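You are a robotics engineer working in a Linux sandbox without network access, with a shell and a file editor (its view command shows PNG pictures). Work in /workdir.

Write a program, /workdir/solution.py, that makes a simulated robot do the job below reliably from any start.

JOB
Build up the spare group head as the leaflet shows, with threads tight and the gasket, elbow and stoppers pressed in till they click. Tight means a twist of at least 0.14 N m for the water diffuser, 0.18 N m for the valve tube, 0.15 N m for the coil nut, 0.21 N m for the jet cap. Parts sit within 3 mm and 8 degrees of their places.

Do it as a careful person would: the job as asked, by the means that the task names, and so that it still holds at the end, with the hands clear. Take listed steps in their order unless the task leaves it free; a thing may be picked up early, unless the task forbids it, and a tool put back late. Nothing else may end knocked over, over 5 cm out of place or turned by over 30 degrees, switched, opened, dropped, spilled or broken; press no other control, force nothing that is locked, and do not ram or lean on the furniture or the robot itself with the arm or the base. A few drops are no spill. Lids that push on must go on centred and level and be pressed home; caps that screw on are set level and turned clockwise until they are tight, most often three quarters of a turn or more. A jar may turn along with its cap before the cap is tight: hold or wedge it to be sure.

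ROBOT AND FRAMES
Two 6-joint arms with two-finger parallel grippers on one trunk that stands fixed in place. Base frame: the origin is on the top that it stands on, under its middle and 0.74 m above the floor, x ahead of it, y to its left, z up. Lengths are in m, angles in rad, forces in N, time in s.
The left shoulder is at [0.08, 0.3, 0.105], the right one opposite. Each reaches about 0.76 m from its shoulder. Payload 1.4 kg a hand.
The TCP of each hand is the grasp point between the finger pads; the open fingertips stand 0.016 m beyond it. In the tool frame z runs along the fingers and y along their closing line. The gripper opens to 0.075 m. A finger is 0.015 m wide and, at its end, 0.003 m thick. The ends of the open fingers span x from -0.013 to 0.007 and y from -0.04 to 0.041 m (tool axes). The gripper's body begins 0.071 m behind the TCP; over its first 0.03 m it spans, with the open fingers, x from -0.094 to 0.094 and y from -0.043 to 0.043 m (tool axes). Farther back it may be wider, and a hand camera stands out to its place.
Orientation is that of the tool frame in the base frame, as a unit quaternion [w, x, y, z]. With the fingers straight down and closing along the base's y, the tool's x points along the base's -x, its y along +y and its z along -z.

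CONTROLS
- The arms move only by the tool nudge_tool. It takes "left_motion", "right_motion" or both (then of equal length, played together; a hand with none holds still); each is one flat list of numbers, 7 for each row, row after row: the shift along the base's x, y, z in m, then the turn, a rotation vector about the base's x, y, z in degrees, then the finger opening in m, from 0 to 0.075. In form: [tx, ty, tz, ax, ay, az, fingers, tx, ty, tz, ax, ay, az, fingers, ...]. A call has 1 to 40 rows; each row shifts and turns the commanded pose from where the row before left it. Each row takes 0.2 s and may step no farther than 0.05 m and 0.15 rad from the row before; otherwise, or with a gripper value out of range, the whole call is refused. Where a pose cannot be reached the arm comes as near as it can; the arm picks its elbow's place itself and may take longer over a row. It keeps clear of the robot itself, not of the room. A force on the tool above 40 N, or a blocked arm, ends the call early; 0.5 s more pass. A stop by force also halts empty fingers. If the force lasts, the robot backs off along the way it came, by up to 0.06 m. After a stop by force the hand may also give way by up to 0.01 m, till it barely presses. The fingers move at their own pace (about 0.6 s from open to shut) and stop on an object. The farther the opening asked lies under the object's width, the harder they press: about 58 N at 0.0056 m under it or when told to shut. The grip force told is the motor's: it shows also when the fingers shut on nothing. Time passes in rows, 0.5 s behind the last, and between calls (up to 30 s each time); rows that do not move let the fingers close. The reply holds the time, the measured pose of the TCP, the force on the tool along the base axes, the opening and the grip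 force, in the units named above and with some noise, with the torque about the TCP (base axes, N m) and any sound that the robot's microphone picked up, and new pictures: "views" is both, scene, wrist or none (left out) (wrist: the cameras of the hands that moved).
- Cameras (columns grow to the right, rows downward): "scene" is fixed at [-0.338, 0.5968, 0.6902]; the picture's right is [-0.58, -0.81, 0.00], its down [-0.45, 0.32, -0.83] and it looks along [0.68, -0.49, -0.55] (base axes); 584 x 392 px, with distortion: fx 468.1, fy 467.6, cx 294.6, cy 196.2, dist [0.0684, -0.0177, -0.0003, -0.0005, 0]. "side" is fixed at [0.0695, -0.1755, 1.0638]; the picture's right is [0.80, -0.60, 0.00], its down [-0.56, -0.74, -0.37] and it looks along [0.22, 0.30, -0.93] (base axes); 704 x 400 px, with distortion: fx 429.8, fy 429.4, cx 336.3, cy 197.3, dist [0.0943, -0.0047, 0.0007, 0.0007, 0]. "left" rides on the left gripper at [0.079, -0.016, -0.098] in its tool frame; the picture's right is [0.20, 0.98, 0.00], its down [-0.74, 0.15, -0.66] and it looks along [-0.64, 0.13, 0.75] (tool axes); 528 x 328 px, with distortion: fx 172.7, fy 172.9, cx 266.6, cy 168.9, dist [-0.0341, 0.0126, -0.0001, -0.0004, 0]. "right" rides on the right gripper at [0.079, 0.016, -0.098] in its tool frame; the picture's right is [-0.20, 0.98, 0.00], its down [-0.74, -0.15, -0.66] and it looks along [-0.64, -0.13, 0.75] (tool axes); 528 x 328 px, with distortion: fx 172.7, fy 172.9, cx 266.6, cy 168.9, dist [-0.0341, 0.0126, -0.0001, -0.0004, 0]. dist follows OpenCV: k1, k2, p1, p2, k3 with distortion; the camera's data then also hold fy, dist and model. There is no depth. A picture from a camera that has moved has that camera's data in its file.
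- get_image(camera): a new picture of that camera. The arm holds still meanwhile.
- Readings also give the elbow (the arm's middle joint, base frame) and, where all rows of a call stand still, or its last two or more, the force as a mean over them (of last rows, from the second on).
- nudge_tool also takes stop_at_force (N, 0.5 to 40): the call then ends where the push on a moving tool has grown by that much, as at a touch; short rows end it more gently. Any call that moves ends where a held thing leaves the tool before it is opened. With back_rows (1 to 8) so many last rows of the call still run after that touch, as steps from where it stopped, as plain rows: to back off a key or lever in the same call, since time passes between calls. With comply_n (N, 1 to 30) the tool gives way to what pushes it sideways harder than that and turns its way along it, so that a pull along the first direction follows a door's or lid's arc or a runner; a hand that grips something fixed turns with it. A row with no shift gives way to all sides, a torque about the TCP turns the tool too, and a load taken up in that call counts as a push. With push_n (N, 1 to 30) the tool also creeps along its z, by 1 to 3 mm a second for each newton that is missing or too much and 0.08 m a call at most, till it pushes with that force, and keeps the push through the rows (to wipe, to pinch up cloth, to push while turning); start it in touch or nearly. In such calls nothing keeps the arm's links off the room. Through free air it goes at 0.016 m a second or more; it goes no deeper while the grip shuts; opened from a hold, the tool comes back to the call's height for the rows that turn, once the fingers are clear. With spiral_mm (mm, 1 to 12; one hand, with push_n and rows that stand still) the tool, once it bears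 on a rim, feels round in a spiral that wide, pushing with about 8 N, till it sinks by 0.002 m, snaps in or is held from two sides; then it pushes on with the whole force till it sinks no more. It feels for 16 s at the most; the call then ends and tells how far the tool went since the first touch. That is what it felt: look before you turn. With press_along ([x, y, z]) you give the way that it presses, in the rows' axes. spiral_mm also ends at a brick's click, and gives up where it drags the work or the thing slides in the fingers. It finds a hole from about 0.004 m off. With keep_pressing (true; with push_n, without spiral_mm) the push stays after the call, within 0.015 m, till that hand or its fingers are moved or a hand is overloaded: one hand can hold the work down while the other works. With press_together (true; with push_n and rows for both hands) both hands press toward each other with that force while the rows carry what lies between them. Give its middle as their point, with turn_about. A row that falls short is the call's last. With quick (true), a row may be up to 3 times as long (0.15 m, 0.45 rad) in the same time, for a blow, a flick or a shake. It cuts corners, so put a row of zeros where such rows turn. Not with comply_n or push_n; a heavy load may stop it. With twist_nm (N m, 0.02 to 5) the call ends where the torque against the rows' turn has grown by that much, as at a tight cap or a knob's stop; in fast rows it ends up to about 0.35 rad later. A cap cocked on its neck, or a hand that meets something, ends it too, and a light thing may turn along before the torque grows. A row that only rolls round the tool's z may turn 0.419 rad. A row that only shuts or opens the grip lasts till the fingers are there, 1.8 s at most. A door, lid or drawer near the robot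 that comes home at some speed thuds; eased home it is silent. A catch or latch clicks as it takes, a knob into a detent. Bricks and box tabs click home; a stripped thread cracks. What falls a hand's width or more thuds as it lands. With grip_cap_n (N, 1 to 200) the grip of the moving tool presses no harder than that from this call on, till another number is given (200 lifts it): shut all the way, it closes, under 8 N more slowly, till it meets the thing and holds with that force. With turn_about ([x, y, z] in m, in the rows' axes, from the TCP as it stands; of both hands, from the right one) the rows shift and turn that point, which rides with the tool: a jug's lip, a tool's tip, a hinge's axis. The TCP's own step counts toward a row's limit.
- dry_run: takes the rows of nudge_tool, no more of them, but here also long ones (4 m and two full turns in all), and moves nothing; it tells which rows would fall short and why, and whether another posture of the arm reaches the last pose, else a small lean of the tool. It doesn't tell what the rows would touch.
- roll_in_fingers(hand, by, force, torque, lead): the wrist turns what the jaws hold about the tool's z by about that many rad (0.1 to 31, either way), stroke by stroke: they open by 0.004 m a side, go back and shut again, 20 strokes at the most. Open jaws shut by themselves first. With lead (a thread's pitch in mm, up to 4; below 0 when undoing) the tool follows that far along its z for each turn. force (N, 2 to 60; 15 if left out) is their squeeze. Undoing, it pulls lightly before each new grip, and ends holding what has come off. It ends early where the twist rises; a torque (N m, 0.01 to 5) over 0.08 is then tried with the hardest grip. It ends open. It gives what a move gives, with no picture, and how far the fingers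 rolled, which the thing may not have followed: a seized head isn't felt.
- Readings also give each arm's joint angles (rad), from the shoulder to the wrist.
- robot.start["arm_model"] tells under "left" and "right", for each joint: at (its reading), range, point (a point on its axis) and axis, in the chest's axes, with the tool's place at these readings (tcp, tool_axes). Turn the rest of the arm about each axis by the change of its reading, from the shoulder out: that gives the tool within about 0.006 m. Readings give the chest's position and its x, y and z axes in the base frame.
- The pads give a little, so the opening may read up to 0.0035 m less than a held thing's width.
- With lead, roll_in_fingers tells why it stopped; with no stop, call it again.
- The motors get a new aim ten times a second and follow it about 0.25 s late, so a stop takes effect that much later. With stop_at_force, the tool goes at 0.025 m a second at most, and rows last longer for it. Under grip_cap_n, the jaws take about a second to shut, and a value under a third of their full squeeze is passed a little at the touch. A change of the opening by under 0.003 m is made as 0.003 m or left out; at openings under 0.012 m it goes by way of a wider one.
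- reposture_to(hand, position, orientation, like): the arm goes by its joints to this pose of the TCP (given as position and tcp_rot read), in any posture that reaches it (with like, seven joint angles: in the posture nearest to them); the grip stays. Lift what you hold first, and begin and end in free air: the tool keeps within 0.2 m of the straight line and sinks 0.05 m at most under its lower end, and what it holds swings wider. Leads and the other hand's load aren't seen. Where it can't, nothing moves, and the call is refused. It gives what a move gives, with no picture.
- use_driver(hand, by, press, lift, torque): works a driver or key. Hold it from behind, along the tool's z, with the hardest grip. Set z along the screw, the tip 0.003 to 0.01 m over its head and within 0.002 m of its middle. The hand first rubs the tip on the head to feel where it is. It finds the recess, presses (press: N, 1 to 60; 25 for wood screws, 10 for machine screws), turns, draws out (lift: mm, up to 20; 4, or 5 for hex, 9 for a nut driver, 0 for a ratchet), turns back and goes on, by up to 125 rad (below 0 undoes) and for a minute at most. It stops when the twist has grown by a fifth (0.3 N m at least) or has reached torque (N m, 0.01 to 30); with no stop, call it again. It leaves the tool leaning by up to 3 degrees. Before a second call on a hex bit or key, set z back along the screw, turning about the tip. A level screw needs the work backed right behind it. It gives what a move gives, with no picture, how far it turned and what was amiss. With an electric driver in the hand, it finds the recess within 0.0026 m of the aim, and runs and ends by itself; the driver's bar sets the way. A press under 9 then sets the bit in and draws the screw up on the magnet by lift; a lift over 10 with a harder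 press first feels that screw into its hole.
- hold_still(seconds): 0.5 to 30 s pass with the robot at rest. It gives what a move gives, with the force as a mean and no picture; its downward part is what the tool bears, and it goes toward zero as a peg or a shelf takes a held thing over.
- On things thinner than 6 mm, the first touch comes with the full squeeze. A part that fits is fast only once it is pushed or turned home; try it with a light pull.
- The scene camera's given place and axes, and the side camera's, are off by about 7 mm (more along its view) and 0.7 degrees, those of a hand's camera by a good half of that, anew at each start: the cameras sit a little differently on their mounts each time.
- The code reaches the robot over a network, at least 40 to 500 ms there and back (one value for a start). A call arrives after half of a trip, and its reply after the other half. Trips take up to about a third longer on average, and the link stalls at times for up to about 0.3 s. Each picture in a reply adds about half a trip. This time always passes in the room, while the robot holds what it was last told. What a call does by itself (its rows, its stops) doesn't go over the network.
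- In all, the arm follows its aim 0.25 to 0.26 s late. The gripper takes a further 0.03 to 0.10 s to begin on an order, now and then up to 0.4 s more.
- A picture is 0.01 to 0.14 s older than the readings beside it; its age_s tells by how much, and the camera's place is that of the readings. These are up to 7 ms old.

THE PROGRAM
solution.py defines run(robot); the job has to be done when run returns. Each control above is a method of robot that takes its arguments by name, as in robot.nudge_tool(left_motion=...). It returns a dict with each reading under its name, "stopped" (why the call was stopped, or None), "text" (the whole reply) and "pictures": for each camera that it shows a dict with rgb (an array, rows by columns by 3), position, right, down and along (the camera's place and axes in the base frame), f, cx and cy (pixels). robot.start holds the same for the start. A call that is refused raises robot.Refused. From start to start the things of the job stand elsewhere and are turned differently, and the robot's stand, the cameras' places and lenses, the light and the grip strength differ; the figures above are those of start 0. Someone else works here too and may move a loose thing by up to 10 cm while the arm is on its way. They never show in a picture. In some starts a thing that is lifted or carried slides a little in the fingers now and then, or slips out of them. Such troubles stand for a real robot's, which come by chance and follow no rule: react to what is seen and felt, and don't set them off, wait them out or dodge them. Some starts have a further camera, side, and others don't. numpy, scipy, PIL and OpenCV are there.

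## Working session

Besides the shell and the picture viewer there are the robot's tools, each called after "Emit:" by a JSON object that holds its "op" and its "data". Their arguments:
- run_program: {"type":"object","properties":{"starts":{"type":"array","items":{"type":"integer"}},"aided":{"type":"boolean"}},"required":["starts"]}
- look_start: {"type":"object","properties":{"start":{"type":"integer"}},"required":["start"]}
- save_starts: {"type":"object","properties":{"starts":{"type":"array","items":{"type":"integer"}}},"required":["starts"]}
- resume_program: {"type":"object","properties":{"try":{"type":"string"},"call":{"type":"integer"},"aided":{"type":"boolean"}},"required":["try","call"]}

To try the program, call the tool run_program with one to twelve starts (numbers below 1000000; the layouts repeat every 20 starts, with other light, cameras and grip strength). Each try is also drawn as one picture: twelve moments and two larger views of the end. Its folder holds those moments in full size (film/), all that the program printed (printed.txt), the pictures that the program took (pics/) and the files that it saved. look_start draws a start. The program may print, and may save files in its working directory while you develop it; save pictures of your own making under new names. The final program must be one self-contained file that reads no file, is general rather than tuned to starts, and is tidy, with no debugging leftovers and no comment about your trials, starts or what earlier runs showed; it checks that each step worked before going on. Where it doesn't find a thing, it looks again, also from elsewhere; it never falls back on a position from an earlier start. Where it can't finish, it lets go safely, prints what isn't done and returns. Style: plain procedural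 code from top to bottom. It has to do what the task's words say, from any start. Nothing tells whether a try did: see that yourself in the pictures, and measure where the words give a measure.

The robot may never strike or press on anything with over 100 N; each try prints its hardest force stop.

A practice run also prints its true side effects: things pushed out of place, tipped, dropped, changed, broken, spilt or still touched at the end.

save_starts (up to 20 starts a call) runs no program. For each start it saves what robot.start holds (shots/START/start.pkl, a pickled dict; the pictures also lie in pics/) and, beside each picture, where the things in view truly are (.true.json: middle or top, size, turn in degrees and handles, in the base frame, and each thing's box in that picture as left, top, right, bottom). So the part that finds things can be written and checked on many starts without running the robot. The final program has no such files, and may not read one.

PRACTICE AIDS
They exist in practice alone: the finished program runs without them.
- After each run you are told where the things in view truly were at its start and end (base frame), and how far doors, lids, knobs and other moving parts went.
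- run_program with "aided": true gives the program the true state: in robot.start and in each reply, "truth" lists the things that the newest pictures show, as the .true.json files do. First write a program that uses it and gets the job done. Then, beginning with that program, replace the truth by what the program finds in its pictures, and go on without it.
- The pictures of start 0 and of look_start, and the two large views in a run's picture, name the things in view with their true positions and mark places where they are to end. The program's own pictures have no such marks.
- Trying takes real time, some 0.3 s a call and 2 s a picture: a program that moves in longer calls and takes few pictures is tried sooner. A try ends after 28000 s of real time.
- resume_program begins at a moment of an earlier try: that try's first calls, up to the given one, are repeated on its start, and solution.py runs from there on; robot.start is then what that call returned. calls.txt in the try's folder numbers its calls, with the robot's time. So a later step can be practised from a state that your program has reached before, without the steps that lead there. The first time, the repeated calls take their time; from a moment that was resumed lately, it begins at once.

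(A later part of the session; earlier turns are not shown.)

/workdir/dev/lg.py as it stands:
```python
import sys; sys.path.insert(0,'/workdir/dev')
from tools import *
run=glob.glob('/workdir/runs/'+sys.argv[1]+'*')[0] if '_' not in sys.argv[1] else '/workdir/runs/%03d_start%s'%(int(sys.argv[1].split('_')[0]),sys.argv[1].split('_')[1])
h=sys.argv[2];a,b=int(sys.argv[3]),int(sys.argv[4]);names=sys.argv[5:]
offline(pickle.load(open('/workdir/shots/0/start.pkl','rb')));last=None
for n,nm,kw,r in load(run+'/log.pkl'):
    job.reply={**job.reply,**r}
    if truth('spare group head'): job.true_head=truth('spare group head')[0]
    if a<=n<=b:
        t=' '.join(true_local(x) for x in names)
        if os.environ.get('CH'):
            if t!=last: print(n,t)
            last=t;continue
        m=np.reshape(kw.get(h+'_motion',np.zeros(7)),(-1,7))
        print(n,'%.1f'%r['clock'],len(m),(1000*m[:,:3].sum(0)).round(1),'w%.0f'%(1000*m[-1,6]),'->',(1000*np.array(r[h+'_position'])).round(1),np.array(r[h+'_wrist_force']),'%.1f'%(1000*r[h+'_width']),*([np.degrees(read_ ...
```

Emit:
{"op": "run_program", "data": {"starts": [0,1,2,5], "aided": true}}

```text
start 0: the program ran to its end; ended at 488 s after 277 calls; force stops 0; side effects: none; picture: runs/035_start0/film.png
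truly, at the start (base frame, m): spare group head middle [0.276, 0.053, 0.028], turned -164.0 degrees; shower cup middle [0.253, 0.437, 0.016], turned -90.0 degrees; valve seal middle [0.243, 0.36, 0.02], turned -90.0 degrees; valve plunger middle [0.298, 0.504, 0.014], turned 43.0 degrees; solenoid coil middle [0.354, 0.325, 0.024], turned -90.0 degrees; coil washer middle [0.246, -0.117, 0.019], turned -90.0 degrees; flow jet middle [0.286, -0.18, 0.017], turned 25.0 degrees; jet strainer middle [0.315, -0.344, 0.011], turned 28.0 degrees; copper ring middle [0.356, -0.18, 0.019], turned -90.0 degrees; water diffuser middle [0.246, 0.303, 0.012], turned -90.0 degrees; blue gasket middle [0.343, 0.433, 0.01], turned -90.0 degrees; valve tube middle [0.301, 0.3, 0.041], turned -90.0 degrees; coil nut middle [0.301, -0.117, 0.011], turned -90.0 degrees; drain elbow middle [0.358, -0.117, 0.017], turned -90.0 degrees; jet cap middle [0.365, -0.236, 0.019], turned 144.0 degrees; red stopper middle [0.272, -0.241, 0.016], turned -131.0 degrees
truly, at the end (base frame, m): spare group head middle [0.276, 0.053, 0.028], turned -164.0 degrees; shower cup middle [0.253, 0.437, 0.016], turned -90.0 degrees; valve seal middle [0.268, 0.051, 0.056], turned -160.0 degrees; valve plunger middle [0.298, 0.504, 0.014], turned 43.0 degrees; solenoid coil middle [0.354, 0.325, 0.024], turned -90.0 degrees; coil washer middle [0.246, -0.117, 0.019], turned -90.0 degrees; flow jet middle [0.286, -0.18, 0.017], turned 25.0 degrees; jet strainer middle [0.315, -0.344, 0.011], turned 28.0 degrees; copper ring middle [0.215, 0.035, 0.049], turned -70.0 degrees; water diffuser middle [0.246, 0.303, 0.012], turned -90.0 degrees; blue gasket middle [0.343, 0.433, 0.01], turned -90.0 degrees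; valve tube middle [0.301, 0.3, 0.041], turned -90.0 degrees; coil nut middle [0.301, -0.117, 0.011], turned -90.0 degrees; drain elbow middle [0.358, -0.117, 0.017], turned -90.0 degrees; jet cap middle [0.365, -0.236, 0.019], turned 144.0 degrees; red stopper middle [0.272, -0.241, 0.016], turned -131.0 degrees

start 1: the program ran to its end; ended at 636 s after 309 calls; force stops 0; side effects: none; picture: runs/035_start1/film.png
truly, at the start (base frame, m): spare group head middle [0.255, -0.044, 0.028], turned -27.0 degrees; shower cup middle [0.253, 0.337, 0.016], turned -90.0 degrees; valve seal middle [0.243, 0.26, 0.02], turned -90.0 degrees; valve plunger middle [0.314, 0.407, 0.014], turned 174.0 degrees; solenoid coil middle [0.354, 0.225, 0.024], turned -90.0 degrees; coil washer middle [0.246, -0.217, 0.019], turned -90.0 degrees; flow jet middle [0.336, -0.378, 0.017], turned 26.0 degrees; jet strainer middle [0.262, -0.445, 0.011], turned -147.0 degrees; copper ring middle [0.356, -0.28, 0.019], turned -90.0 degrees; water diffuser middle [0.246, 0.203, 0.012], turned -90.0 degrees; blue gasket middle [0.343, 0.333, 0.01], turned -90.0 degrees; valve tube middle [0.301, 0.2, 0.041], turned -90.0 degrees; coil nut middle [0.301, -0.217, 0.011], turned -90.0 degrees; drain elbow middle [0.358, -0.217, 0.017], turned -90.0 degrees; jet cap middle [0.307, -0.32, 0.019], turned -103.0 degrees; red stopper middle [0.233, -0.315, 0.016], turned 109.0 degrees
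truly, at the end (base frame, m): spare group head middle [0.255, -0.044, 0.028], turned -27.0 degrees; shower cup middle [0.253, 0.337, 0.016], turned -90.0 degrees; valve seal middle [0.27, -0.097, 0.012], turned 151.0 degrees; valve plunger middle [0.314, 0.407, 0.014], turned 174.0 degrees; solenoid coil middle [0.354, 0.225, 0.024], turned -90.0 degrees; coil washer middle [0.246, -0.217, 0.019], turned -90.0 degrees; flow jet middle [0.336, -0.378, 0.017], turned 26.0 degrees; jet strainer middle [0.262, -0.445, 0.011], turned -147.0 degrees; copper ring middle [0.313, -0.073, 0.049], turned -106.0 degrees; water diffuser middle [0.246, 0.203, 0.012], turned -90.0 degrees; blue gasket middle [0.343, 0.333, 0.01], turned -90.0 degrees; valve tube middle [0.301, 0.2, 0.041], turned -90.0 degrees; coil nut middle [0.301, -0.217, 0.011], turned -90.0 degrees; drain elbow middle [0.358, -0.217, 0.017], turned -90.0 degrees; jet cap middle [0.307, -0.32, 0.019], turned -102.0 degrees; red stopper middle [0.233, -0.315, 0.016], turned 109.0 degrees

start 2: the program ran to its end; ended at 562 s after 264 calls; force stops 0; side effects: none; picture: runs/035_start2/film.png
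truly, at the start (base frame, m): spare group head middle [0.297, 0.043, 0.028], turned 75.0 degrees; shower cup middle [0.244, 0.375, 0.016], turned -87.0 degrees; valve seal middle [0.239, 0.297, 0.02], turned -87.0 degrees; valve plunger middle [0.351, 0.321, 0.02], turned 59.0 degrees; solenoid coil middle [0.352, 0.269, 0.024], turned -87.0 degrees; coil washer middle [0.246, -0.167, 0.019], turned -90.0 degrees; flow jet middle [0.285, -0.271, 0.017], turned 148.0 degrees; jet strainer middle [0.301, -0.23, 0.017], turned -90.0 degrees; copper ring middle [0.356, -0.23, 0.019], turned -90.0 degrees; water diffuser middle [0.245, 0.241, 0.012], turned -87.0 degrees; blue gasket middle [0.335, 0.376, 0.01], turned -87.0 degrees; valve tube middle [0.3, 0.241, 0.041], turned -87.0 degrees; coil nut middle [0.301, -0.167, 0.011], turned -90.0 degrees; drain elbow middle [0.358, -0.167, 0.017], turned -90.0 degrees; jet cap middle [0.245, -0.339, 0.019], turned 119.0 degrees; red stopper middle [0.238, -0.254, 0.016], turned -29.0 degrees
truly, at the end (base frame, m): spare group head middle [0.297, 0.043, 0.028], turned 75.0 degrees; shower cup middle [0.244, 0.375, 0.016], turned -87.0 degrees; valve seal middle [0.299, 0.05, 0.056], turned -132.0 degrees; valve plunger middle [0.351, 0.321, 0.02], turned 59.0 degrees; solenoid coil middle [0.352, 0.269, 0.024], turned -87.0 degrees; coil washer middle [0.246, -0.167, 0.019], turned -90.0 degrees; flow jet middle [0.285, -0.271, 0.017], turned 148.0 degrees; jet strainer middle [0.301, -0.23, 0.017], turned -90.0 degrees; copper ring middle [0.327, 0.121, 0.049], turned -50.0 degrees; water diffuser middle [0.245, 0.241, 0.012], turned -87.0 degrees; blue gasket middle [0.335, 0.376, 0.01], turned -87.0 degrees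; valve tube middle [0.3, 0.241, 0.041], turned -87.0 degrees; coil nut middle [0.301, -0.167, 0.011], turned -90.0 degrees; drain elbow middle [0.358, -0.167, 0.017], turned -90.0 degrees; jet cap middle [0.245, -0.339, 0.019], turned 119.0 degrees; red stopper middle [0.238, -0.254, 0.016], turned -29.0 degrees

start 5: the program ran to its end; ended at 637 s after 277 calls; force stops 0; side effects: none; picture: runs/035_start5/film.png
truly, at the start (base frame, m): spare group head middle [0.222, -0.011, 0.028], turned 14.0 degrees; shower cup middle [0.203, 0.337, 0.016], turned -90.0 degrees; valve seal middle [0.193, 0.26, 0.02], turned -90.0 degrees; valve plunger middle [0.251, 0.257, 0.02], turned -90.0 degrees; solenoid coil middle [0.304, 0.225, 0.024], turned -90.0 degrees; coil washer middle [0.196, -0.217, 0.019], turned -90.0 degrees; flow jet middle [0.291, -0.39, 0.017], turned 162.0 degrees; jet strainer middle [0.206, -0.446, 0.011], turned -27.0 degrees; copper ring middle [0.306, -0.28, 0.019], turned -90.0 degrees; water diffuser middle [0.196, 0.203, 0.012], turned -90.0 degrees; blue gasket middle [0.293, 0.333, 0.01], turned -90.0 degrees; valve tube middle [0.251, 0.2, 0.041], turned -90.0 degrees; coil nut middle [0.251, -0.217, 0.011], turned -90.0 degrees; drain elbow middle [0.308, -0.217, 0.017], turned -90.0 degrees; jet cap middle [0.24, -0.336, 0.019], turned 113.0 degrees; red stopper middle [0.304, -0.336, 0.016], turned -156.0 degrees
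truly, at the end (base frame, m): spare group head middle [0.222, -0.011, 0.028], turned 14.0 degrees; shower cup middle [0.203, 0.337, 0.016], turned -90.0 degrees; valve seal middle [0.238, -0.017, 0.051], turned -167.0 degrees; valve plunger middle [0.251, 0.257, 0.02], turned -90.0 degrees; solenoid coil middle [0.304, 0.225, 0.024], turned -90.0 degrees; coil washer middle [0.196, -0.217, 0.019], turned -90.0 degrees; flow jet middle [0.291, -0.39, 0.017], turned 162.0 degrees; jet strainer middle [0.206, -0.446, 0.011], turned -27.0 degrees; copper ring middle [0.283, 0.003, 0.053], turned -97.0 degrees; water diffuser middle [0.196, 0.203, 0.012], turned -90.0 degrees; blue gasket middle [0.293, 0.333, 0.01], turned -90.0 degrees; valve tube middle [0.251, 0.2, 0.041], turned -90.0 degrees; coil nut middle [0.251, -0.217, 0.011], turned -90.0 degrees; drain elbow middle [0.308, -0.217, 0.017], turned -90.0 degrees; jet cap middle [0.24, -0.336, 0.019], turned 113.0 degrees; red stopper middle [0.304, -0.336, 0.016], turned -156.0 degrees
```

```bash
cd /workdir; for k in 0 1; do echo == $k; grep -E "^(T |STEP|DONE|FAIL|TROU)" runs/035_start$k/notes.txt | sed -e 's/  */ /g; s/\[ /[/g' | cut -c1-105 | head -62; done
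```

```text
== 0
STEP valve seal 22 clock 56.6 12:01:05
T 0 L 3 n 47 contact [-0.5 -0.3 7.9] lag 4.2 [-0.2 -0.6 1.9] <7.6 1.0 z55-59 y2 t1>
T wig 3 [-0.1 0.1 7.5] lag 3.8 [-0.2 -1.1 1.9] <7.6 1.0 z55-58 y2 t1>
T wig 4.5 [0.1 0.2 7.1] lag 3.4 [-2.1 1.3 1.3] <7.6 1.0 z54-58 y2 t1>
T wig 6 [-0.5 -0.2 6.9] lag 3.2 [-0.3 0.4 1.1] <7.6 1.0 z54-58 y2 t1>
T wig 6 [-0.7 -0.3 6.6] lag 2.9 [-0.3 0.9 0.4] <7.6 1.0 z54-57 y3 t1>
T low [-0.6 -0.4 6.5] lag 4.8 [-1. 0.6 1.5] <7.6 1.0 z54-57 y3 t1>
T 1 L 5 n 57 contact [-3. -2.5 17.8] lag 6.0 [-0.1 -0.3 0.3] <10.0 2.3 z65-68 y3 t1>
T wig 3 [-3.8 -1.5 15.8] lag 4.1 [-0.2 0.8 0.4] <11.7 0.8 z63-67 y3 t1>
T low [-4.3 -3.2 15.1] lag 5.3 [0.3 -0.1 -0.3] <12.0 1.8 z62-66 y3 t1>
T wig 4.5 [-3.6 -2.2 15.1] lag 5.3 [0.1 0.4 -0.7] <11.0 2.0 z62-66 y3 t1>
T wig 6 [-5.3 -1.7 15.3] lag 5.5 [0.3 -0.9 0.5] <12.6 0.5 z62-65 y3 t1>
T wig 6 [-5.2 -2.1 15.9] lag 6.1 [0.7 0.6 0.4] <12.6 0.5 z63-66 y3 t1>
T 2 L 3 n 70 contact [1.7 0.9 8.8] lag 3.1 [0. -0.8 1.9] <5.4 0.5 z56-59 y3 t1>
T wig 3 [1.6 1.7 8.6] lag 2.9 [-1. 1.6 2. ] <5.1 -0.4 z56-59 y3 t0>
T low [1.3 1.4 8.4] lag 4.7 [0.8 0.2 4.9] <5.1 -0.4 z56-59 y3 t0>
T wig 4.5 [1.5 1.6 8.6] lag 4.9 [0.5 -1.2 2.3] <6.0 -0.7 z56-59 y3 t0>
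T wig 6 [0.3 0.7 7.2] lag 3.5 [-1. 0.3 0.7] <7.3 -0.0 z55-58 y3 t0>
T wig 6 [0.3 0.7 6.8] lag 3.1 [-1.3 0.9 0.9] <7.3 -0.0 z54-58 y3 t1>
T 3 L 5 n 85 contact [0.8 0.9 8.4] lag 6.7 [-1.2 0.5 -4. ] <7.3 -0.0 z55-59 y3 t1>
T wig 3 [3.5 -1. 13.9] lag 12.1 [0.8 -0.3 -0.5] <3.7 2.1 z61-65 y3 t2>
T wig 4.5 [4.4 -0.5 14.6] lag 12.8 [0.5 0.4 0.2] <2.7 2.3 z61-66 y3 t2>
T wig 6 [3.5 -0.2 15.4] lag 13.6 [-0.8 1.4 -0.4] <3.7 2.1 z62-67 y3 t2>
T wig 6 [3. 0. 16.1] lag 14.3 [-0.6 0.3 -0.5] <3.4 1.1 z63-67 y3 t2>
T 4 L 3 n 98 contact [-0.7 1.8 8.5] lag 4.8 [0.3 -1.3 4.4] <6.7 -1.9 z56-60 y3 t1>
T wig 3 [-0.2 2.3 8.4] lag 4.7 [-0.4 -0.2 3. ] <6.7 -1.9 z56-60 y3 t1>
T wig 4.5 [-0.2 2.2 8.2] lag 4.5 [-0.1 0.6 3.5] <6.7 -1.9 z56-59 y3 t1>
T wig 6 [-1.1 0.6 6.5] lag 2.8 [-0.5 1.9 0.5] <8.2 -0.3 z54-57 y3 t1>
T low [-1.2 0.2 6.2] lag 4.5 [-1.2 1.2 3. ] <8.2 -0.3 z54-57 y3 t1>
T wig 6 [-0.9 0.4 6. ] lag 4.3 [-0.7 0.8 2.7] <8.2 -0.3 z53-57 y4 t1>
T 5 L 5 n 113 contact [-0.7 -0.2 7.2] lag 5.4 [-1.4 0.8 -2.8] <8.2 -0.3 z54-58 y4 t1>
T wig 3 [-0.7 -0.3 7.5] lag 5.7 [-0.5 2.6 -5.5] <8.2 -0.3 z54-58 y3 t2>
T wig 4.5 [7.7 -10.6 14.3] lag 12.3 [0.7 0. -0.1] <1.9 14.0 z60-67 y3 t5>
T wig 6 [7.8 -11. 14.4] lag 12.4 [0.1 -0.2 -0.4] <1.9 14.0 z60-67 y3 t5>
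T wig 6 [8.7 -9.1 14.1] lag 12.1 [0.3 0.3 -0.7] <0.4 12.4 z60-66 y3 t5>
T 6 L 3 n 126 contact [1.8 -1.9 8.6] lag 4.9 [-0.2 -0.6 1.2] <5.9 2.5 z56-60 y4 t1>
T wig 3 [0.8 -2.6 8.5] lag 4.8 [0.5 0.1 2.7] <7.1 3.2 z56-60 y4 t1>
T wig 4.5 [-0.8 -2.5 8.5] lag 4.8 [-0.9 1.4 0.8] <9.1 2.6 z56-60 y4 t1>
T wig 6 [-0.2 -2.2 8.5] lag 4.8 [-0.7 1.6 -0.2] <8.1 2.9 z56-60 y4 t1>
T wig 6 [0.4 -3.9 8.6] lag 4.9 [0.3 0.6 2.2] <7.4 4.1 z56-60 y4 t1>
T 7 L 5 n 140 contact [2. -1.3 8.6] lag 6.9 [0. 0.9 4. ] <5.9 2.5 z56-59 y4 t1>
T wig 3 [1.1 -1.7 8.5] lag 6.8 [0.3 1.1 3.5] <5.9 2.5 z56-59 y4 t1>
T wig 4.5 [1.3 -1.3 8.5] lag 6.8 [0.9 -0.6 4.3] <5.9 2.5 z56-59 y4 t1>
T wig 6 [0.3 -1. 8.1] lag 6.4 [0.2 -0.4 3.7] <6.9 2.2 z56-59 y4 t0>
T wig 6 [-0.6 0.4 6.9] lag 5.2 [0. 0.4 2.8] <8.2 -0.3 z54-58 y4 t1>
DONE valve seal <8.2 -0.3 z54-58 y4 t1>
STEP copper ring 147 clock 329.2 12:09:55
T 0 L 3 n 172 contact [1.3 1.5 8.9] lag 3.2 [-0.2 -0.1 -0.2] <63.3 -0.5 z59-61 y90 t1>
T wig 3 [0.9 1.6 7.1] lag 1.4 [0.4 -0.2 -0.1] <63.3 -0.5 z57-59 y91 t1>
T low [0.3 1.4 -0.3] lag 4.0 [0.1 0. 3. ] <64.3 -0.7 z50-52 y91 t0>
T in [0.3 1.4 -0.3] lag 4.0 [0.1 0. 3. ] <64.3 -0.7 z50-52 y91 t0>
T 1 L 5 n 189 contact [-1. -0.6 4.6] lag 6.9 [0.4 -0.6 2. ] <65.8 0.9 z55-57 y92 t1>
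T wig 3 [-0.7 -0.7 4.5] lag 6.8 [0. 0.4 2.3] <65.8 0.9 z54-57 y92 t2>
T wig 4.5 [-0.1 1.1 -0.1] lag 2.2 [0.4 1.5 1.5] <64.3 -0.7 z49-53 y92 t3>
T in [-0.3 0.2 -0.3] lag 6.0 [-0.9 -0.4 1. ] <64.6 0.2 z49-53 y92 t3>
T 2 L 3 n 202 contact [-2. -1.6 4.5] lag 4.8 [0.1 -0.3 0.6] <67.0 1.6 z54-58 y92 t3>
T wig 3 [-1.3 -1.8 4.4] lag 4.7 [0.5 1.6 3.4] <67.0 1.6 z54-58 y92 t2>
T wig 4.5 [-0.2 -2. 4.1] lag 4.4 [1.3 1.8 2. ] <66.1 1.9 z53-58 y92 t3>
T wig 6 [-1.1 -1.8 3.8] lag 4.1 [0.5 0.1 1.5] <66.1 1.9 z53-58 y93 t5>
T wig 6 [-0.7 0.1 0.1] lag 0.4 [1.4 0.8 0.7] <64.6 0.2 z48-54 y93 t5>
T in [-0.7 0.5 -0.3] lag 8.0 [1.4 1.9 4.4] <64.6 0.2 z48-54 y93 t5>
T 3 L 5 n 223 contact [0.5 0.8 -0.6] lag 5.7 [0.3 2.5 4.7] <64.3 -0.7 z49-54 y93 t5>
== 1
STEP valve seal 22 clock 65.2 12:01:11
T 0 L 3 n 40 contact [0.5 -0.6 11.4] lag 3.8 [-0.3 0.6 -0.2] <9.4 -0.8 z58-62 y-109 t1>
T wig 3 [-0.5 0.1 9.5] lag 1.8 [-1.1 3. -1.2] <8.9 0.1 z56-60 y-108 t1>
T low [1.6 0.7 9.2] lag 3.5 [-2.1 1.3 -1.5] <9.8 0.5 z56-60 y-109 t1>
T wig 4.5 [0.3 -0.1 9.1] lag 3.5 [-0.6 1. -1.1] <9.8 0.5 z56-59 y-109 t1>
T wig 6 [1.1 -0.1 9.2] lag 3.6 [-0.3 0.6 -0.2] <10.7 1.0 z56-59 y-108 t1>
T wig 6 [0.7 0.4 9.1] lag 3.5 [-1.7 1.3 -0.3] <9.8 0.5 z56-60 y-108 t1>
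T 1 L 5 n 54 contact [-1.2 2. 9. ] lag 5.3 [0.8 -1.2 2.5] <7.1 1.4 z56-60 y-108 t1>
T wig 3 [-2. 0.2 8.1] lag 4.5 [0.8 -1.1 1.8] <7.6 0.5 z55-58 y-108 t1>
T low [-1. 1. 7.9] lag 6.2 [-0.8 1. 1.3] <7.6 0.5 z55-59 y-108 t1>
T wig 4.5 [-1.7 0.5 7.5] lag 5.8 [0.3 2. 1.3] <7.6 0.5 z54-58 y-108 t1>
T wig 6 [-1.5 0.7 7. ] lag 5.3 [0.1 0.4 1.9] <7.6 0.5 z54-57 y-108 t1>
T wig 6 [-1.3 0.9 6.3] lag 4.6 [-0.4 0.8 1.3] <7.6 0.5 z53-57 y-108 t1>
T low [-1. 0.6 6.4] lag 6.7 [0.9 -1.8 1.7] <7.6 0.5 z53-57 y-108 t1>
T 2 L 3 n 69 contact [-0.6 0.2 7.9] lag 4.2 [0.4 -1.1 -3.1] <7.6 0.5 z54-57 y-108 t1>
T wig 3 [-1.1 0.1 8.2] lag 4.6 [-0.2 0.7 -4.8] <8.1 -0.4 z54-58 y-108 t1>
T wig 4.5 [2.4 -6.3 17.2] lag 14.1 [-1.5 1.7 -1.4] <14.8 -4.8 z64-68 y-108 t2>
T wig 6 [2.6 -6.2 17.6] lag 14.6 [-1.6 1.1 -0.5] <14.8 -4.8 z64-69 y-108 t3>
T wig 6 [1.4 -5.9 17.9] lag 14.9 [-0.2 0.2 0. ] <13.4 -4.4 z64-68 y-108 t3>
T 3 L 5 n 82 contact [2.1 -1. 8.6] lag 5.0 [-0.3 -0.9 3.1] <10.7 -1.3 z56-59 y-108 t0>
T wig 3 [2. -0.7 8.3] lag 4.8 [-0.6 0. 3.4] <11.2 0.1 z56-59 y-108 t0>
T low [1.7 -1.2 8.4] lag 6.7 [-0.1 0.1 5. ] <11.2 0.1 z56-59 y-108 t1>
T wig 4.5 [1.9 -0.6 8.6] lag 6.9 [-0.2 -0.3 3.1] <11.2 0.1 z56-59 y-108 t1>
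T wig 6 [1.5 -0.3 8.5] lag 6.8 [-1. 2.4 2.5] <11.2 0.1 z56-59 y-108 t1>
T wig 6 [2.3 0.3 8.2] lag 6.5 [-1.3 2.8 2.8] <9.8 0.5 z56-59 y-108 t1>
T 4 L 3 n 95 contact [0.4 -2.6 8.9] lag 3.3 [-0.9 0.5 -0.5] <10.3 -2.6 z56-59 y-108 t1>
T wig 3 [0.5 -2.5 8.9] lag 3.3 [-0.1 0.1 1.5] <11.2 -2.2 z56-59 y-108 t1>
T wig 4.5 [0.5 -2.5 9. ] lag 3.4 [-0.8 0.6 0.4] <10.3 -2.6 z56-59 y-108 t1>
T wig 6 [0.7 -1.8 8.9] lag 3.3 [-0.7 0.4 -1. ] <9.9 -1.7 z56-60 y-108 t1>
T wig 6 [-0.6 0.3 7.7] lag 1.9 [-1.1 2.6 -1.4] <8.1 -0.4 z54-58 y-108 t2>
T low [-0.6 -0.1 7.7] lag 4.0 [0.5 -1.7 2.2] <8.1 -0.4 z54-58 y-108 t2>
T 5 L 5 n 110 contact [1.7 -0.5 8.4] lag 6.8 [0.2 -1.1 3.1] <10.3 -0.4 z56-59 y-107 t1>
T wig 3 [1.2 -0.6 8.3] lag 6.7 [0.1 0.8 2. ] <10.3 -0.4 z56-59 y-108 t1>
T wig 4.5 [0.8 -0.8 8.1] lag 6.5 [-0.9 0.4 2.5] <10.3 -0.4 z55-59 y-108 t1>
T wig 6 [0.9 -0.3 8.1] lag 6.6 [0.1 0.2 1.9] <9.4 -0.8 z55-59 y-108 t1>
T wig 6 [0.4 -0.1 8.1] lag 6.5 [0.7 0.7 1.3] <9.4 -0.8 z55-59 y-108 t1>
T 6 L 3 n 121 contact [-0.6 0.9 11.2] lag 3.5 [0.5 0.8 -0.3] <7.6 0.5 z58-62 y-108 t2>
T wig 3 [-0.4 0.7 8.3] lag 0.5 [-0.8 0. -1. ] <8.5 1.0 z54-59 y-108 t2>
T low [-0.2 0.8 7.9] lag 4.2 [0. 1.1 -1. ] <8.5 1.0 z55-59 y-107 t2>
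T wig 4.5 [-0.7 0.6 7.8] lag 4.1 [0.3 0.3 -1. ] <8.5 1.0 z54-58 y-107 t1>
T wig 6 [-0.4 0.8 7.1] lag 3.4 [-0.2 2.6 -0.6] <8.9 0.1 z54-58 y-107 t1>
T wig 6 [-0.6 0.6 6.9] lag 3.2 [-0.9 0.5 -1.1] <8.9 0.1 z54-58 y-107 t1>
T 7 L 5 n 137 contact [-0.3 0.3 8.1] lag 6.4 [-0.8 1.8 -4. ] <8.9 0.1 z54-58 y-107 t2>
T wig 3 [0.4 -3.4 14.5] lag 13.1 [-0.1 2. 0.2] <10.8 -3.5 z62-65 y-107 t0>
T wig 4.5 [0.6 -4. 15.6] lag 14.3 [0. -1. -0.6] <11.7 -3.0 z63-66 y-107 t0>
T wig 6 [0.7 -2.8 15.8] lag 14.5 [-0.6 0.2 0.3] <11.2 -2.2 z63-66 y-107 t0>
T wig 6 [1. -4.3 16.8] lag 15.6 [-1.9 1.9 -1.5] <12.5 -2.6 z64-67 y-107 t0>
DONE valve seal <37.4 -40.4 z10-13 y178 t0>
STEP copper ring 144 clock 374.7 12:11:12
T 0 L 3 n 171 contact [-0.2 0.6 0.8] lag 3.1 [0.7 1. 3.5] <64.0 0.0 z48-51 y-79 t1>
T in [-0.5 0.9 0. ] lag 16.3 [1.1 0.8 9.9] <64.0 0.0 z48-51 y-79 t1>
T 1 L 5 n 187 contact [-1. -0.8 6.9] lag 5.2 [0.8 0.6 1.7] <63.5 -1.3 z54-57 y-79 t1>
T wig 3 [0.3 -0.9 3.6] lag 1.9 [-0.3 0.8 -0.1] <64.0 0.0 z49-56 y-79 t6>
T low [-0.1 -1.1 0.7] lag 5.0 [-1.4 0.5 1.5] <64.0 0.0 z48-52 y-79 t2>
T in [-0.8 -0.1 0. ] lag 16.3 [-1.7 -1. 7.1] <64.0 0.0 z48-51 y-79 t2>
T 2 L 3 n 204 contact [1.8 -0.6 7.2] lag 3.5 [0.7 -0.3 1.6] <65.7 0.9 z55-57 y-79 t0>
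T wig 3 [1.7 -0.5 7. ] lag 3.3 [0.1 0.1 2.7] <65.7 0.9 z55-57 y-79 t1>
T wig 4.5 [-0.7 -0.1 1.4] lag -2.3 [0.8 1.4 -0.3] <63.1 -0.4 z48-52 y-79 t3>
T in [-0.8 0.1 -0.1] lag 16.7 [-0.5 -0.3 8.9] <64.0 0.0 z48-51 y-79 t2>
T 3 L 5 n 224 contact [0.1 2.6 7.4] lag 5.7 [0.8 1. 3.4] <62.6 2.7 z55-57 y-79 t0>
T wig 3 [0.1 2. 7.3] lag 5.6 [1. 1. 2.8] <62.6 2.7 z55-57 y-79 t0>
T wig 4.5 [-0.6 0.3 2.5] lag 0.7 [0. 0.2 0.7] <64.0 0.0 z49-53 y-80 t3>
```

```bash
cd /workdir; for k in 2 5; do echo == $k; awk '/STEP valve/,/DONE valve/' runs/035_start$k/notes.txt | grep -E "^(T |STEP|DONE|FAIL|TROU)" | sed -e 's/  */ /g; s/\[ /[/g' | cut -c1-105 | grep -B2 -E "T in|DONE"; done; grep -h "T   in" -B6 runs/035_start2/notes.txt | head -14 | cut -c1-110;  for k in 0 1 2 5; do awk '/STEP copper/,/DONE copper/' runs/035_start$k/notes.txt | awk '/^T [0-9]/{if(s)printf "%s:%d%s ",s,w,ok; s=$0; sub(/.*</,"",s); sub(/ z.*/,"",s); w=0; ok="X"} /^T   wig/{w++} /^T   in/{ok=$NF} END{print s":"w ok}'; done
```

```text
== 2
T low [-0.4 0.5 6.6] lag 6.9 [-0.7 -0.1 3. ] <7.3 -0.1 z54-58 y153 t1>
T wig 6 [-0.3 1.2 6. ] lag 6.3 [-0.7 1.3 2.1] <7.3 -0.1 z54-57 y153 t0>
DONE valve seal <7.3 -0.1 z54-57 y153 t0>
== 5
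T wig 6 [4.8 -1.6 18.3] lag 16.7 [-0.3 1.3 -0.3] <11.2 -4.8 z64-71 y174 t5>
T wig 6 [5.1 -2.2 18.6] lag 17.0 [-0.4 0.3 -0.8] <11.2 -4.8 z65-71 y174 t5>
DONE valve seal <14.1 -9.7 z35-67 y-179 t50>
63.3 -0.5:1t0> 65.8 0.9:2t3> 67.0 1.6:4t5> 64.3 -0.7:0t5> 64.6 0.2:0t5> 62.1 -1.2:0t18> 63.3 -0.5:0t15> 63.9 1.5:1t14>
64.0 0.0:0t1> 63.5 -1.3:1t2> 65.7 0.9:2t2> 62.6 2.7:2t2> 64.8 2.7:4X 64.0 0.0:0t5> 61.7 2.3:3t4> 64.4 -0.9:1t5>
65.3 -0.1:4X 64.3 -0.4:4X 65.3 -0.1:4X 67.4 -0.6:4X 66.2 0.1:4X 66.2 0.1:4X 63.1 0.3:4X 66.9 1.4:4X
63.8 -0.4:0t1> 63.3 -2.4:3t1> 63.5 -1.4:1t2> 64.3 -2.6:4X 65.2 1.3:1t4> 63.1 0.8:1t4> 65.2 -2.9:2t1> 63.5 -1.4:4X
```

```bash
cd /workdir; awk '/STEP copper/,/DONE copper/' runs/035_start2/notes.txt | grep -vE "^(   obs|  low)" | sed -e 's/  */ /g; s/\[ /[/g' | cut -c1-115 | head -24;  awk '/STEP copper/,/DONE copper/' runs/035_start2/notes.txt | tail -3;  awk '/STEP copper/,/DONE copper/' runs/035_start0/notes.txt | grep -E "^T " | sed -e 's/  */ /g; s/\[ /[/g' | cut -c1-115 | sed -n 14,20p
```

```text
STEP copper ring 138 clock 318.4 12:09:25
 plan 138 right cost 4.3 lean 15 direct
 pick m0.49 n115 err [0.3 -4. 0.7] yaw 90 tilt 0.1/0
 gripped 146 28.5 21.5 [-0.3 -0.7 -1.4]
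 held [-1. -0.]:0.53 m0.46 n98 err [1.5 -4.1 0.3] yaw 90 tilt 1.0/0
 held [-0.5 -0. ]:0.45 m0.44 n98 err [2.2 -2. 3.1] yaw 93 tilt 0.1/1
 held [0. -2.]:0.30 m0.26 n98 err [2.7 -2.2 1.9] yaw 93 tilt 1.0/1
 over 154 <65.3 -0.1 z72-75 y-124 t2>
T 0 L 3 n 161 contact [-0.1 -0. 7.4] lag 3.7 [-0.5 -0.2 0.5] <65.3 -0.1 z54-57 y-124 t1>
T wig 3 [0.7 -1.1 4.8] lag 1.1 [1. 2.6 1.7] <64.5 -1.3 z52-55 y-124 t2>
T low [-0.1 -0.3 4.7] lag 3.0 [1. 0.6 2.5] <64.5 -1.3 z52-55 y-124 t2>
T wig 4.5 [0.2 -0.3 4.2] lag 2.5 [0.8 0.9 0.7] <64.3 -0.4 z51-54 y-124 t1>
T low [0. -0.2 4.3] lag 4.6 [1.3 0.5 1.7] <64.5 -1.3 z51-54 y-124 t1>
T wig 6 [-0.5 -0.7 4.1] lag 4.4 [0. 0.7 1.6] <64.3 -0.4 z51-54 y-124 t1>
T wig 6 [-0.7 -0.9 4. ] lag 4.3 [0.5 0.7 1.8] <64.3 -0.4 z51-54 y-124 t1>
T 1 L 5 n 178 contact [-0.6 -1.1 4. ] lag 6.2 [-0.3 0.4 2.4] <64.3 -0.4 z51-54 y-124 t1>
T wig 3 [-0.5 -1.1 4. ] lag 6.2 [-0.3 1.3 1.8] <64.3 -0.4 z51-54 y-124 t2>
T wig 4.5 [-0.5 -1.2 3.9] lag 6.1 [0.3 0.6 2.4] <64.3 -0.4 z51-54 y-124 t1>
T wig 6 [-0.2 -1.5 3.8] lag 6.1 [1. 0.7 2.9] <64.3 -0.4 z51-54 y-124 t1>
T wig 6 [-0.7 -1.2 3.6] lag 5.9 [0.4 0.5 2.8] <64.3 -0.4 z51-54 y-124 t1>
T 2 L 3 n 190 contact [0.1 0.4 7.3] lag 3.6 [0.1 0.7 1.8] <65.3 -0.1 z54-57 y-124 t1>
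T wig 3 [-0.2 0.3 7.1] lag 3.4 [0.2 -1.3 1.7] <65.3 -0.1 z55-57 y-124 t1>
T wig 4.5 [0. -0.3 4.3] lag 0.6 [0.5 0.5 0.6] <64.3 -0.4 z51-54 y-124 t2>
T low [0.4 -0.6 4.2] lag 4.5 [0. 1. 2.4] <64.3 -0.4 z51-54 y-124 t1>
T   wig 6 [1.4 4.3 6.6] lag 6.9 [1.3 0.2 2. ] <69.9 -2.0 z53-58 y-125 t4>
  open 263 <83.1 -8.8 z38-60 y-125 t35>
DONE copper ring <83.1 -8.8 z38-60 y-125 t35>
T in [-0.7 0.5 -0.3] lag 8.0 [1.4 1.9 4.4] <64.6 0.2 z48-54 y93 t5>
T 3 L 5 n 223 contact [0.5 0.8 -0.6] lag 5.7 [0.3 2.5 4.7] <64.3 -0.7 z49-54 y93 t5>
T in [0.5 0.8 -0.6] lag 5.7 [0.3 2.5 4.7] <64.3 -0.7 z49-54 y93 t5>
T 4 L 3 n 231 contact [0.7 0.3 3.1] lag 3.4 [0.4 -0.5 0.5] <64.6 0.2 z52-58 y93 t5>
T in [0.5 0.3 -0.3] lag 7.0 [0.1 1. 2.2] <64.6 0.2 z48-54 y93 t5>
T 5 L 5 n 245 contact [2.1 1.8 2.8] lag 5.1 [0.6 -0.8 4. ] <62.1 -1.2 z52-58 y94 t6>
T in [2.2 1.6 -0.4] lag 11.3 [-0.9 0.1 6.3] <63.0 -1.4 z46-61 y96 t18>
```

```bash
cd /workdir; for k in 1 2 5; do echo == $k; awk '/STEP coil nut/,/DONE coil nut/' runs/034_start$k/notes.txt | grep -E "stroke|tighten|open" | sed -e 's/  */ /g; s/\[ /[/g' | cut -c1-150; done; CH=1 python dev/lg.py 34_1 right 488 692 "solenoid coil" "coil nut" | awk '{print $1,$5,$10}' | awk 'l!=$2{printf "%s ",$0" |"} {l=$2}'
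```

```text
== 1
 open 534 <8.1 -0.4 z107-117 y-31 t0>
 stroke 541 right 0 230 [-1.1 0.5 -1.8] 23.8 [-0.04, -0.05, 0.04] <8.1 -0.4 z106-116 y101 t0> <7.2 -5.3 z61-97 y-1 t0>
 stroke 548 right 228 230 [-0. -0.8 -2.1] 23.5 [-0.07, 0.0, 0.04] <8.1 -0.4 z106-115 y-127 t0> <7.2 -5.3 z61-97 y-1 t0>
 stroke 553 right 455 230 [0.1 -0.7 -1.6] 23.3 [0.08, -0.18, 0.06] <8.1 -0.4 z105-114 y5 t0> <7.2 -5.3 z61-97 y-1 t0>
 stroke 559 right 683 230 [-1. 0.4 -2.1] 23.1 [0.03, 0.03, 0.04] <8.1 -0.4 z104-113 y135 t0> <7.2 -5.3 z61-97 y-1 t0>
 stroke 564 right 911 230 [-0.2 -0.8 -2.6] 22.0 [0.27, 0.03, 0.07] <8.1 -0.4 z103-112 y-99 t0> <7.2 -5.3 z61-97 y-1 t0>
 stroke 569 right 1139 230 [-1. 0.3 -1.8] 22.0 [-0.2, 0.18, 0.02] <8.1 -0.4 z102-111 y35 t0> <7.2 -5.3 z61-97 y-1 t0>
 stroke 573 right 1367 230 [-0.4 -0.6 -2.3] 22.0 [0.06, -0.19, 0.03] <8.1 -0.4 z101-110 y171 t0> <7.2 -5.3 z61-97 y-1 t0>
 stroke 580 right 1594 230 [-0.5 -0.4 -1.3] 22.0 [-0.04, 0.02, 0.04] <8.1 -0.4 z100-109 y-54 t0> <7.2 -5.3 z61-97 y-1 t0>
 stroke 585 right 1822 230 [-0.6 -0.2 -1.9] 22.0 [0.07, -0.02, 0.03] <8.1 -0.4 z99-108 y85 t0> <7.2 -5.3 z61-97 y-1 t0>
 stroke 591 right 2046 230 [-1.3 -0.4 -0.8] 22.0 [-0.16, -0.08, -0.02] <8.1 -0.4 z98-108 y-39 t0> <6.7 -4.4 z61-97 y-6 t0>
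 tighten [0. 0.1 0.19 0.27 0.28 0.33 0.36 0.37 0.42 0.47] <8.1 -0.4 z98-108 y-55 t0> <5.9 -4.9 z61-97 y-12 t0>
== 2
 open 529 <8.5 -0.8 z107-117 y-138 t0>
 stroke 536 left 0 230 [1. -0.8 0.3] 23.6 [0.04, 0.08, 0.05] <8.5 -0.8 z107-116 y-5 t0> <7.6 -5.2 z61-97 y0 t0>
 stroke 541 left 227 230 [1.4 -0.9 -0.6] 23.7 [-0.41, -0.2, 0.03] <8.5 -0.8 z106-115 y128 t0> <7.6 -5.2 z61-97 y0 t0>
 stroke 546 left 454 230 [1.3 -1. -0.6] 23.7 [0.05, -0.02, 0.05] <8.5 -0.8 z105-114 y-99 t0> <7.6 -5.2 z61-97 y0 t0>
 stroke 550 left 682 230 [1.1 -1.1 -0.1] 23.7 [0.01, 0.04, 0.04] <8.2 0.1 z104-113 y34 t0> <7.6 -5.2 z61-97 y0 t0>
 stroke 557 left 909 230 [2.2 -0.4 2.1] 23.7 [0.02, 0.04, 0.02] <8.5 -0.8 z103-112 y167 t0> <7.6 -5.2 z61-97 y0 t0>
 stroke 563 left 1136 230 [2.4 -0.1 -0.9] 23.7 [0.0, -0.02, 0.09] <8.5 -0.8 z102-111 y-60 t0> <7.6 -5.2 z61-97 y0 t0>
 stroke 568 left 1364 230 [0.3 -1.6 -0. ] 23.6 [-0.37, -0.11, 0.05] <8.5 -0.8 z101-110 y73 t0> <7.6 -5.2 z61-97 y0 t0>
 stroke 572 left 1590 230 [1.3 -1.1 0.4] 23.6 [-0.25, 0.03, 0.06] <8.5 -0.8 z100-109 y-155 t0> <7.6 -5.2 z61-97 y0 t0>
 stroke 577 left 1818 230 [-0.1 -1.6 0.5] 23.1 [-0.12, 0.06, 0.03] <8.5 -0.8 z99-108 y-24 t0> <7.6 -5.2 z61-97 y0 t0>
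 stroke 583 left 2045 230 [0.5 0.5 -0.2] 22.3 [0.0, -0.05, -0.05] <8.5 -0.8 z98-108 y-148 t0> <7.6 -5.2 z61-97 y1 t0>
 tighten [0. 0.17 0.33 0.4 0.44] <8.5 -0.8 z98-108 y-154 t0> <7.6 -5.2 z61-97 y0 t0>
== 5
 open 598 <7.0 -0.7 z107-117 y-62 t0>
 stroke 605 right 0 230 [1. -0.7 -1.8] 23.8 [-0.14, 0.04, 0.06] <7.0 -0.7 z106-116 y71 t0> <8.0 -5.1 z61-97 y0 t0>
 stroke 609 right 228 230 [0. 0.5 -1.9] 23.8 [-0.07, -0.03, -0.01] <7.0 -0.7 z106-115 y-157 t0> <8.0 -5.1 z61-97 y0 t0>
 stroke 616 right 456 230 [-0.4 0.4 -0.9] 23.5 [-0.01, -0.01, 0.02] <7.0 -0.7 z105-114 y-25 t0> <8.0 -5.1 z61-97 y0 t0>
 stroke 621 right 684 230 [0.1 -0.4 -2. ] 23.5 [-0.01, 0.11, 0.06] <7.0 -0.7 z104-113 y106 t0> <8.0 -5.1 z61-97 y0 t0>
 stroke 626 right 911 230 [0.2 -0.2 -1. ] 23.2 [-0.03, 0.04, 0.04] <7.0 -0.7 z103-112 y-123 t0> <8.0 -5.1 z61-97 y0 t0>
 stroke 631 right 1139 230 [0.1 -0.1 -1.7] 22.3 [-0.07, -0.03, 0.08] <7.0 -0.7 z102-111 y3 t0> <8.0 -5.1 z61-97 y0 t0>
 stroke 636 right 1367 230 [-0.3 0.6 -1.8] 22.0 [0.19, -0.16, 0.05] <7.3 0.2 z101-110 y136 t0> <8.0 -5.1 z61-97 y0 t0>
 stroke 641 right 1594 230 [-0.6 0.7 -2.1] 22.0 [0.24, -0.26, 0.07] <7.3 0.2 z100-109 y-89 t0> <8.0 -5.1 z61-97 y0 t0>
 stroke 648 right 1822 230 [-0.5 0.6 -0.5] 22.0 [-0.24, 0.2, 0.05] <7.0 -0.7 z99-108 y50 t0> <8.0 -5.1 z61-97 y0 t0>
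 stroke 653 right 2046 230 [-0.4 -0.4 -0.9] 22.0 [0.06, -0.07, -0.05] <7.0 -0.7 z98-108 y-68 t0> <8.0 -5.1 z61-97 y0 t0>
 tighten [0. 0.13 0.21 0.26 0.33 0.36 0.36 0.49 0.45] <7.3 0.2 z98-108 y-82 t0> <8.0 -5.1 z61-97 y-4 t0>
488 y-1 y-63 | 591 y-6 y-39 | 595 y-7 y-43 | 596 y-8 y-44 | 597 y-9 y-47 | 599 y-10 y-51 | 600 y-11 y-53 | 601 y-12 y-55 | 
```

```bash
cd /workdir; for k in 1 2 5; do awk '/^STEP/{n=$3} /gripped/{printf "%s:%s/%s ",n,$3,$4} /stroke/{s=$0; sub(/.*\] +2/,"2",s); split(s,a," "); printf "%s ",a[1]} END{print ""}' runs/034_start$k/notes.txt; done; python dev/lg.py 34_1 right 579 602 "coil nut" | cut -c1-140
```

```text
diffuser:28.6/34.2 28.8 28.4 29.0 28.4 29.0 cup:55.4/12.8 gasket:7.7/6.1 jet:9.9/35.4 strainer:14.7/23.0 ring:29.0/22.3 cap:27.9/35.4 27.9 27.9 27.9 27.9 27.9 seal:26.4/35.9 plunger:9.5/36.1 tube:26.2/35.6 25.7 25.3 26.0 26.6 26.4 25.3 coil:35.9/35.0 washer:21.3/35.4 nut:22.2/35.6 23.8 23.5 23.3 23.1 22.0 22.0 22.0 22.0 22.0 22.0 elbow:15.8/59.9 stopper:15.4/59.9 stopper:15.2/60.7 
diffuser:28.5/33.6 diffuser:28.5/33.2 29.0 28.3 29.0 28.2 29.0 cup:55.9/6.4 gasket:7.5/8.2 jet:10.0/34.2 strainer:14.7/21.5 ring:28.5/21.9 cap:28.2/33.3 stroke 28.1 stroke stroke 28.1 seal:27.0/34.0 plunger:27.0/33.8 plunger:9.7/35.3 tube:26.1/33.8 25.3 25.8 25.3 25.8 25.3 coil:35.7/36.2 washer:21.3/33.7 nut:22.9/36.0 23.6 23.7 23.7 23.7 23.7 23.7 23.6 23.6 23.1 22.3 elbow:16.1/55.6 elbow:15.6/56.1 stopper:15.8/56.0 stopper:15.6/55.8 
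diffuser:28.4/35.9 28.7 28.1 28.4 28.7 28.7 28.4 28.4 28.7 28.7 28.1 28.4 28.7 28.7 28.4 28.7 28.7 cup:56.0/7.0 gasket:7.0/34.3 jet:10.1/33.6 strainer:14.8/21.1 ring:29.0/20.6 cap:28.1/36.9 stroke 28.1 stroke stroke 27.8 seal:26.4/32.7 plunger:9.6/35.7 tube:26.1/33.5 25.5 26.7 26.4 26.7 26.1 25.8 25.5 coil:35.7/33.4 washer:21.2/36.5 nut:22.3/33.0 23.8 23.8 23.5 23.5 23.2 22.3 22.0 22.0 22.0 22.0 elbow:15.7/54.9 stopper:15.4/54.5 stopper:15.1/55.0 
579 1195.8 5 [0. 0. 0.] w0 -> [260.2 -47.3 123.8] [ 1.  -0.4  0.2] 22.2 <8.1 -0.4 z101-110 y172 t0> 
580 1199.2 12 [ 1.9  1.3 -0.9] w0 -> [261.9 -45.2 123.9] [0.1 1.9 0.9] 22.0 <8.1 -0.4 z100-109 y-54 t0> 
581 1200.7 2 [0. 0. 0.] w36 -> [262.1 -45.  122. ] [ 0.9 -0.7  0. ] 36.1 <8.1 -0.4 z100-109 y-54 t0> 
582 1207.4 29 [-1.9 -1.3  1. ] w36 -> [259.4 -44.1 121.2] [-0.4  0.4  0.1] 36.1 <8.1 -0.4 z100-109 y-54 t0> 
583 1208.5 1 [ 1.5 -2.1  1. ] w36 -> [260.9 -46.2 121.8] [1.4 1.5 1. ] 36.1 <8.1 -0.4 z100-109 y-54 t0> 
584 1210.5 5 [0. 0. 0.] w0 -> [260.5 -47.3 122. ] [ 0.4  0.2 -0.7] 22.2 <8.1 -0.4 z100-109 y-53 t0> 
585 1215.2 19 [ 1.5  1.6 -0.9] w0 -> [261.8 -45.  122.3] [-0.2  0.   0.5] 22.0 <8.1 -0.4 z99-108 y85 t0> 
586 1216.7 2 [0. 0. 0.] w36 -> [262.7 -45.4 121.7] [ 0.4 -0.3  0.8] 36.1 <8.1 -0.4 z99-108 y85 t0> 
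587 1223.4 29 [-1.5 -1.6  1. ] w36 -> [259.6 -46.7 121.7] [ 1.3  0.1 -0.4] 36.1 <8.1 -0.4 z99-108 y85 t0> 
588 1224.5 1 [ 1.3  0.5 -0.5] w36 -> [260.3 -47.2 121.8] [-0.5 -0.6 -0.8] 36.1 <8.1 -0.4 z99-108 y85 t0> 
589 1225.5 1 [ 0.6  1.  -0.6] w36 -> [260.7 -46.8 121.7] [-0.4  0.4  0.5] 36.1 <8.1 -0.4 z99-108 y85 t0> 
590 1227.6 5 [0. 0. 0.] w0 -> [260.6 -47.7 121.6] [-0.7 -1.1 -1. ] 22.0 <8.1 -0.4 z99-108 y85 t0> 
591 1231.9 28 [ 1.6  2.4 -0.9] w0 -> [259.7 -45.5 121.3] [-0.6 -0.1  0.6] 22.0 <8.1 -0.4 z98-108 y-39 t0> stopped in row 17 (right hand): th
592 1233.0 1 [0.  0.  6.5] w0 -> [259.2 -46.  121.8] [-1.6 -2.3 -5.8] 22.0 <8.1 -0.4 z98-108 y-39 t0> 
593 1234.5 2 [-0.   0.1  0. ] w0 -> [260.3 -46.2 121.9] [-0.8 -2.  -3.9] 22.0 <8.1 -0.4 z98-108 y-39 t0> 
594 1235.8 2 [-0.  0.  0.] w0 -> [260.6 -46.4 121.9] [-0.3 -2.8 -4. ] 22.0 <8.1 -0.4 z98-108 y-40 t0> 
595 1237.1 2 [-0.1  0.   0. ] w0 -> [260.7 -46.4 122. ] [-0.1 -1.9 -4.5] 22.0 <8.1 -0.4 z98-108 y-43 t0> 
596 1238.4 2 [-0.1  0.   0. ] w0 -> [260.7 -46.3 122. ] [-0.5 -1.8 -4.5] 22.0 <8.1 -0.4 z98-108 y-44 t0> 
597 1239.7 2 [-0.1  0.   0. ] w0 -> [260.8 -46.2 122.1] [ 0.5 -1.8 -4.2] 22.0 <8.1 -0.4 z98-108 y-47 t0> 
598 1241.0 2 [-0.  0.  0.] w0 -> [260.8 -46.2 122.1] [ 0.9 -1.5 -2.9] 22.0 <8.1 -0.4 z98-108 y-49 t0> 
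599 1242.3 2 [-0.  0.  0.] w0 -> [260.8 -46.2 122.1] [ 0.3 -0.8 -3. ] 22.0 <8.1 -0.4 z98-108 y-51 t0> 
600 1243.6 2 [-0.1  0.   0. ] w0 -> [261.  -46.  121.9] [ 0.2 -0.2 -1.6] 22.0 <8.1 -0.4 z98-108 y-53 t0> 
601 1244.9 2 [-0.  0.  0.] w0 -> [260.9 -46.2 121.9] [ 0.1  0.  -2.9] 22.0 <8.1 -0.4 z98-108 y-55 t0> 
602 1246.2 2 [ 4.7 -1.3  0.6] w0 -> [261.4 -46.3 121.8] [-1.9 -1.9 -3.9] 22.0 <8.1 -0.4 z98-108 y-55 t0> 
```

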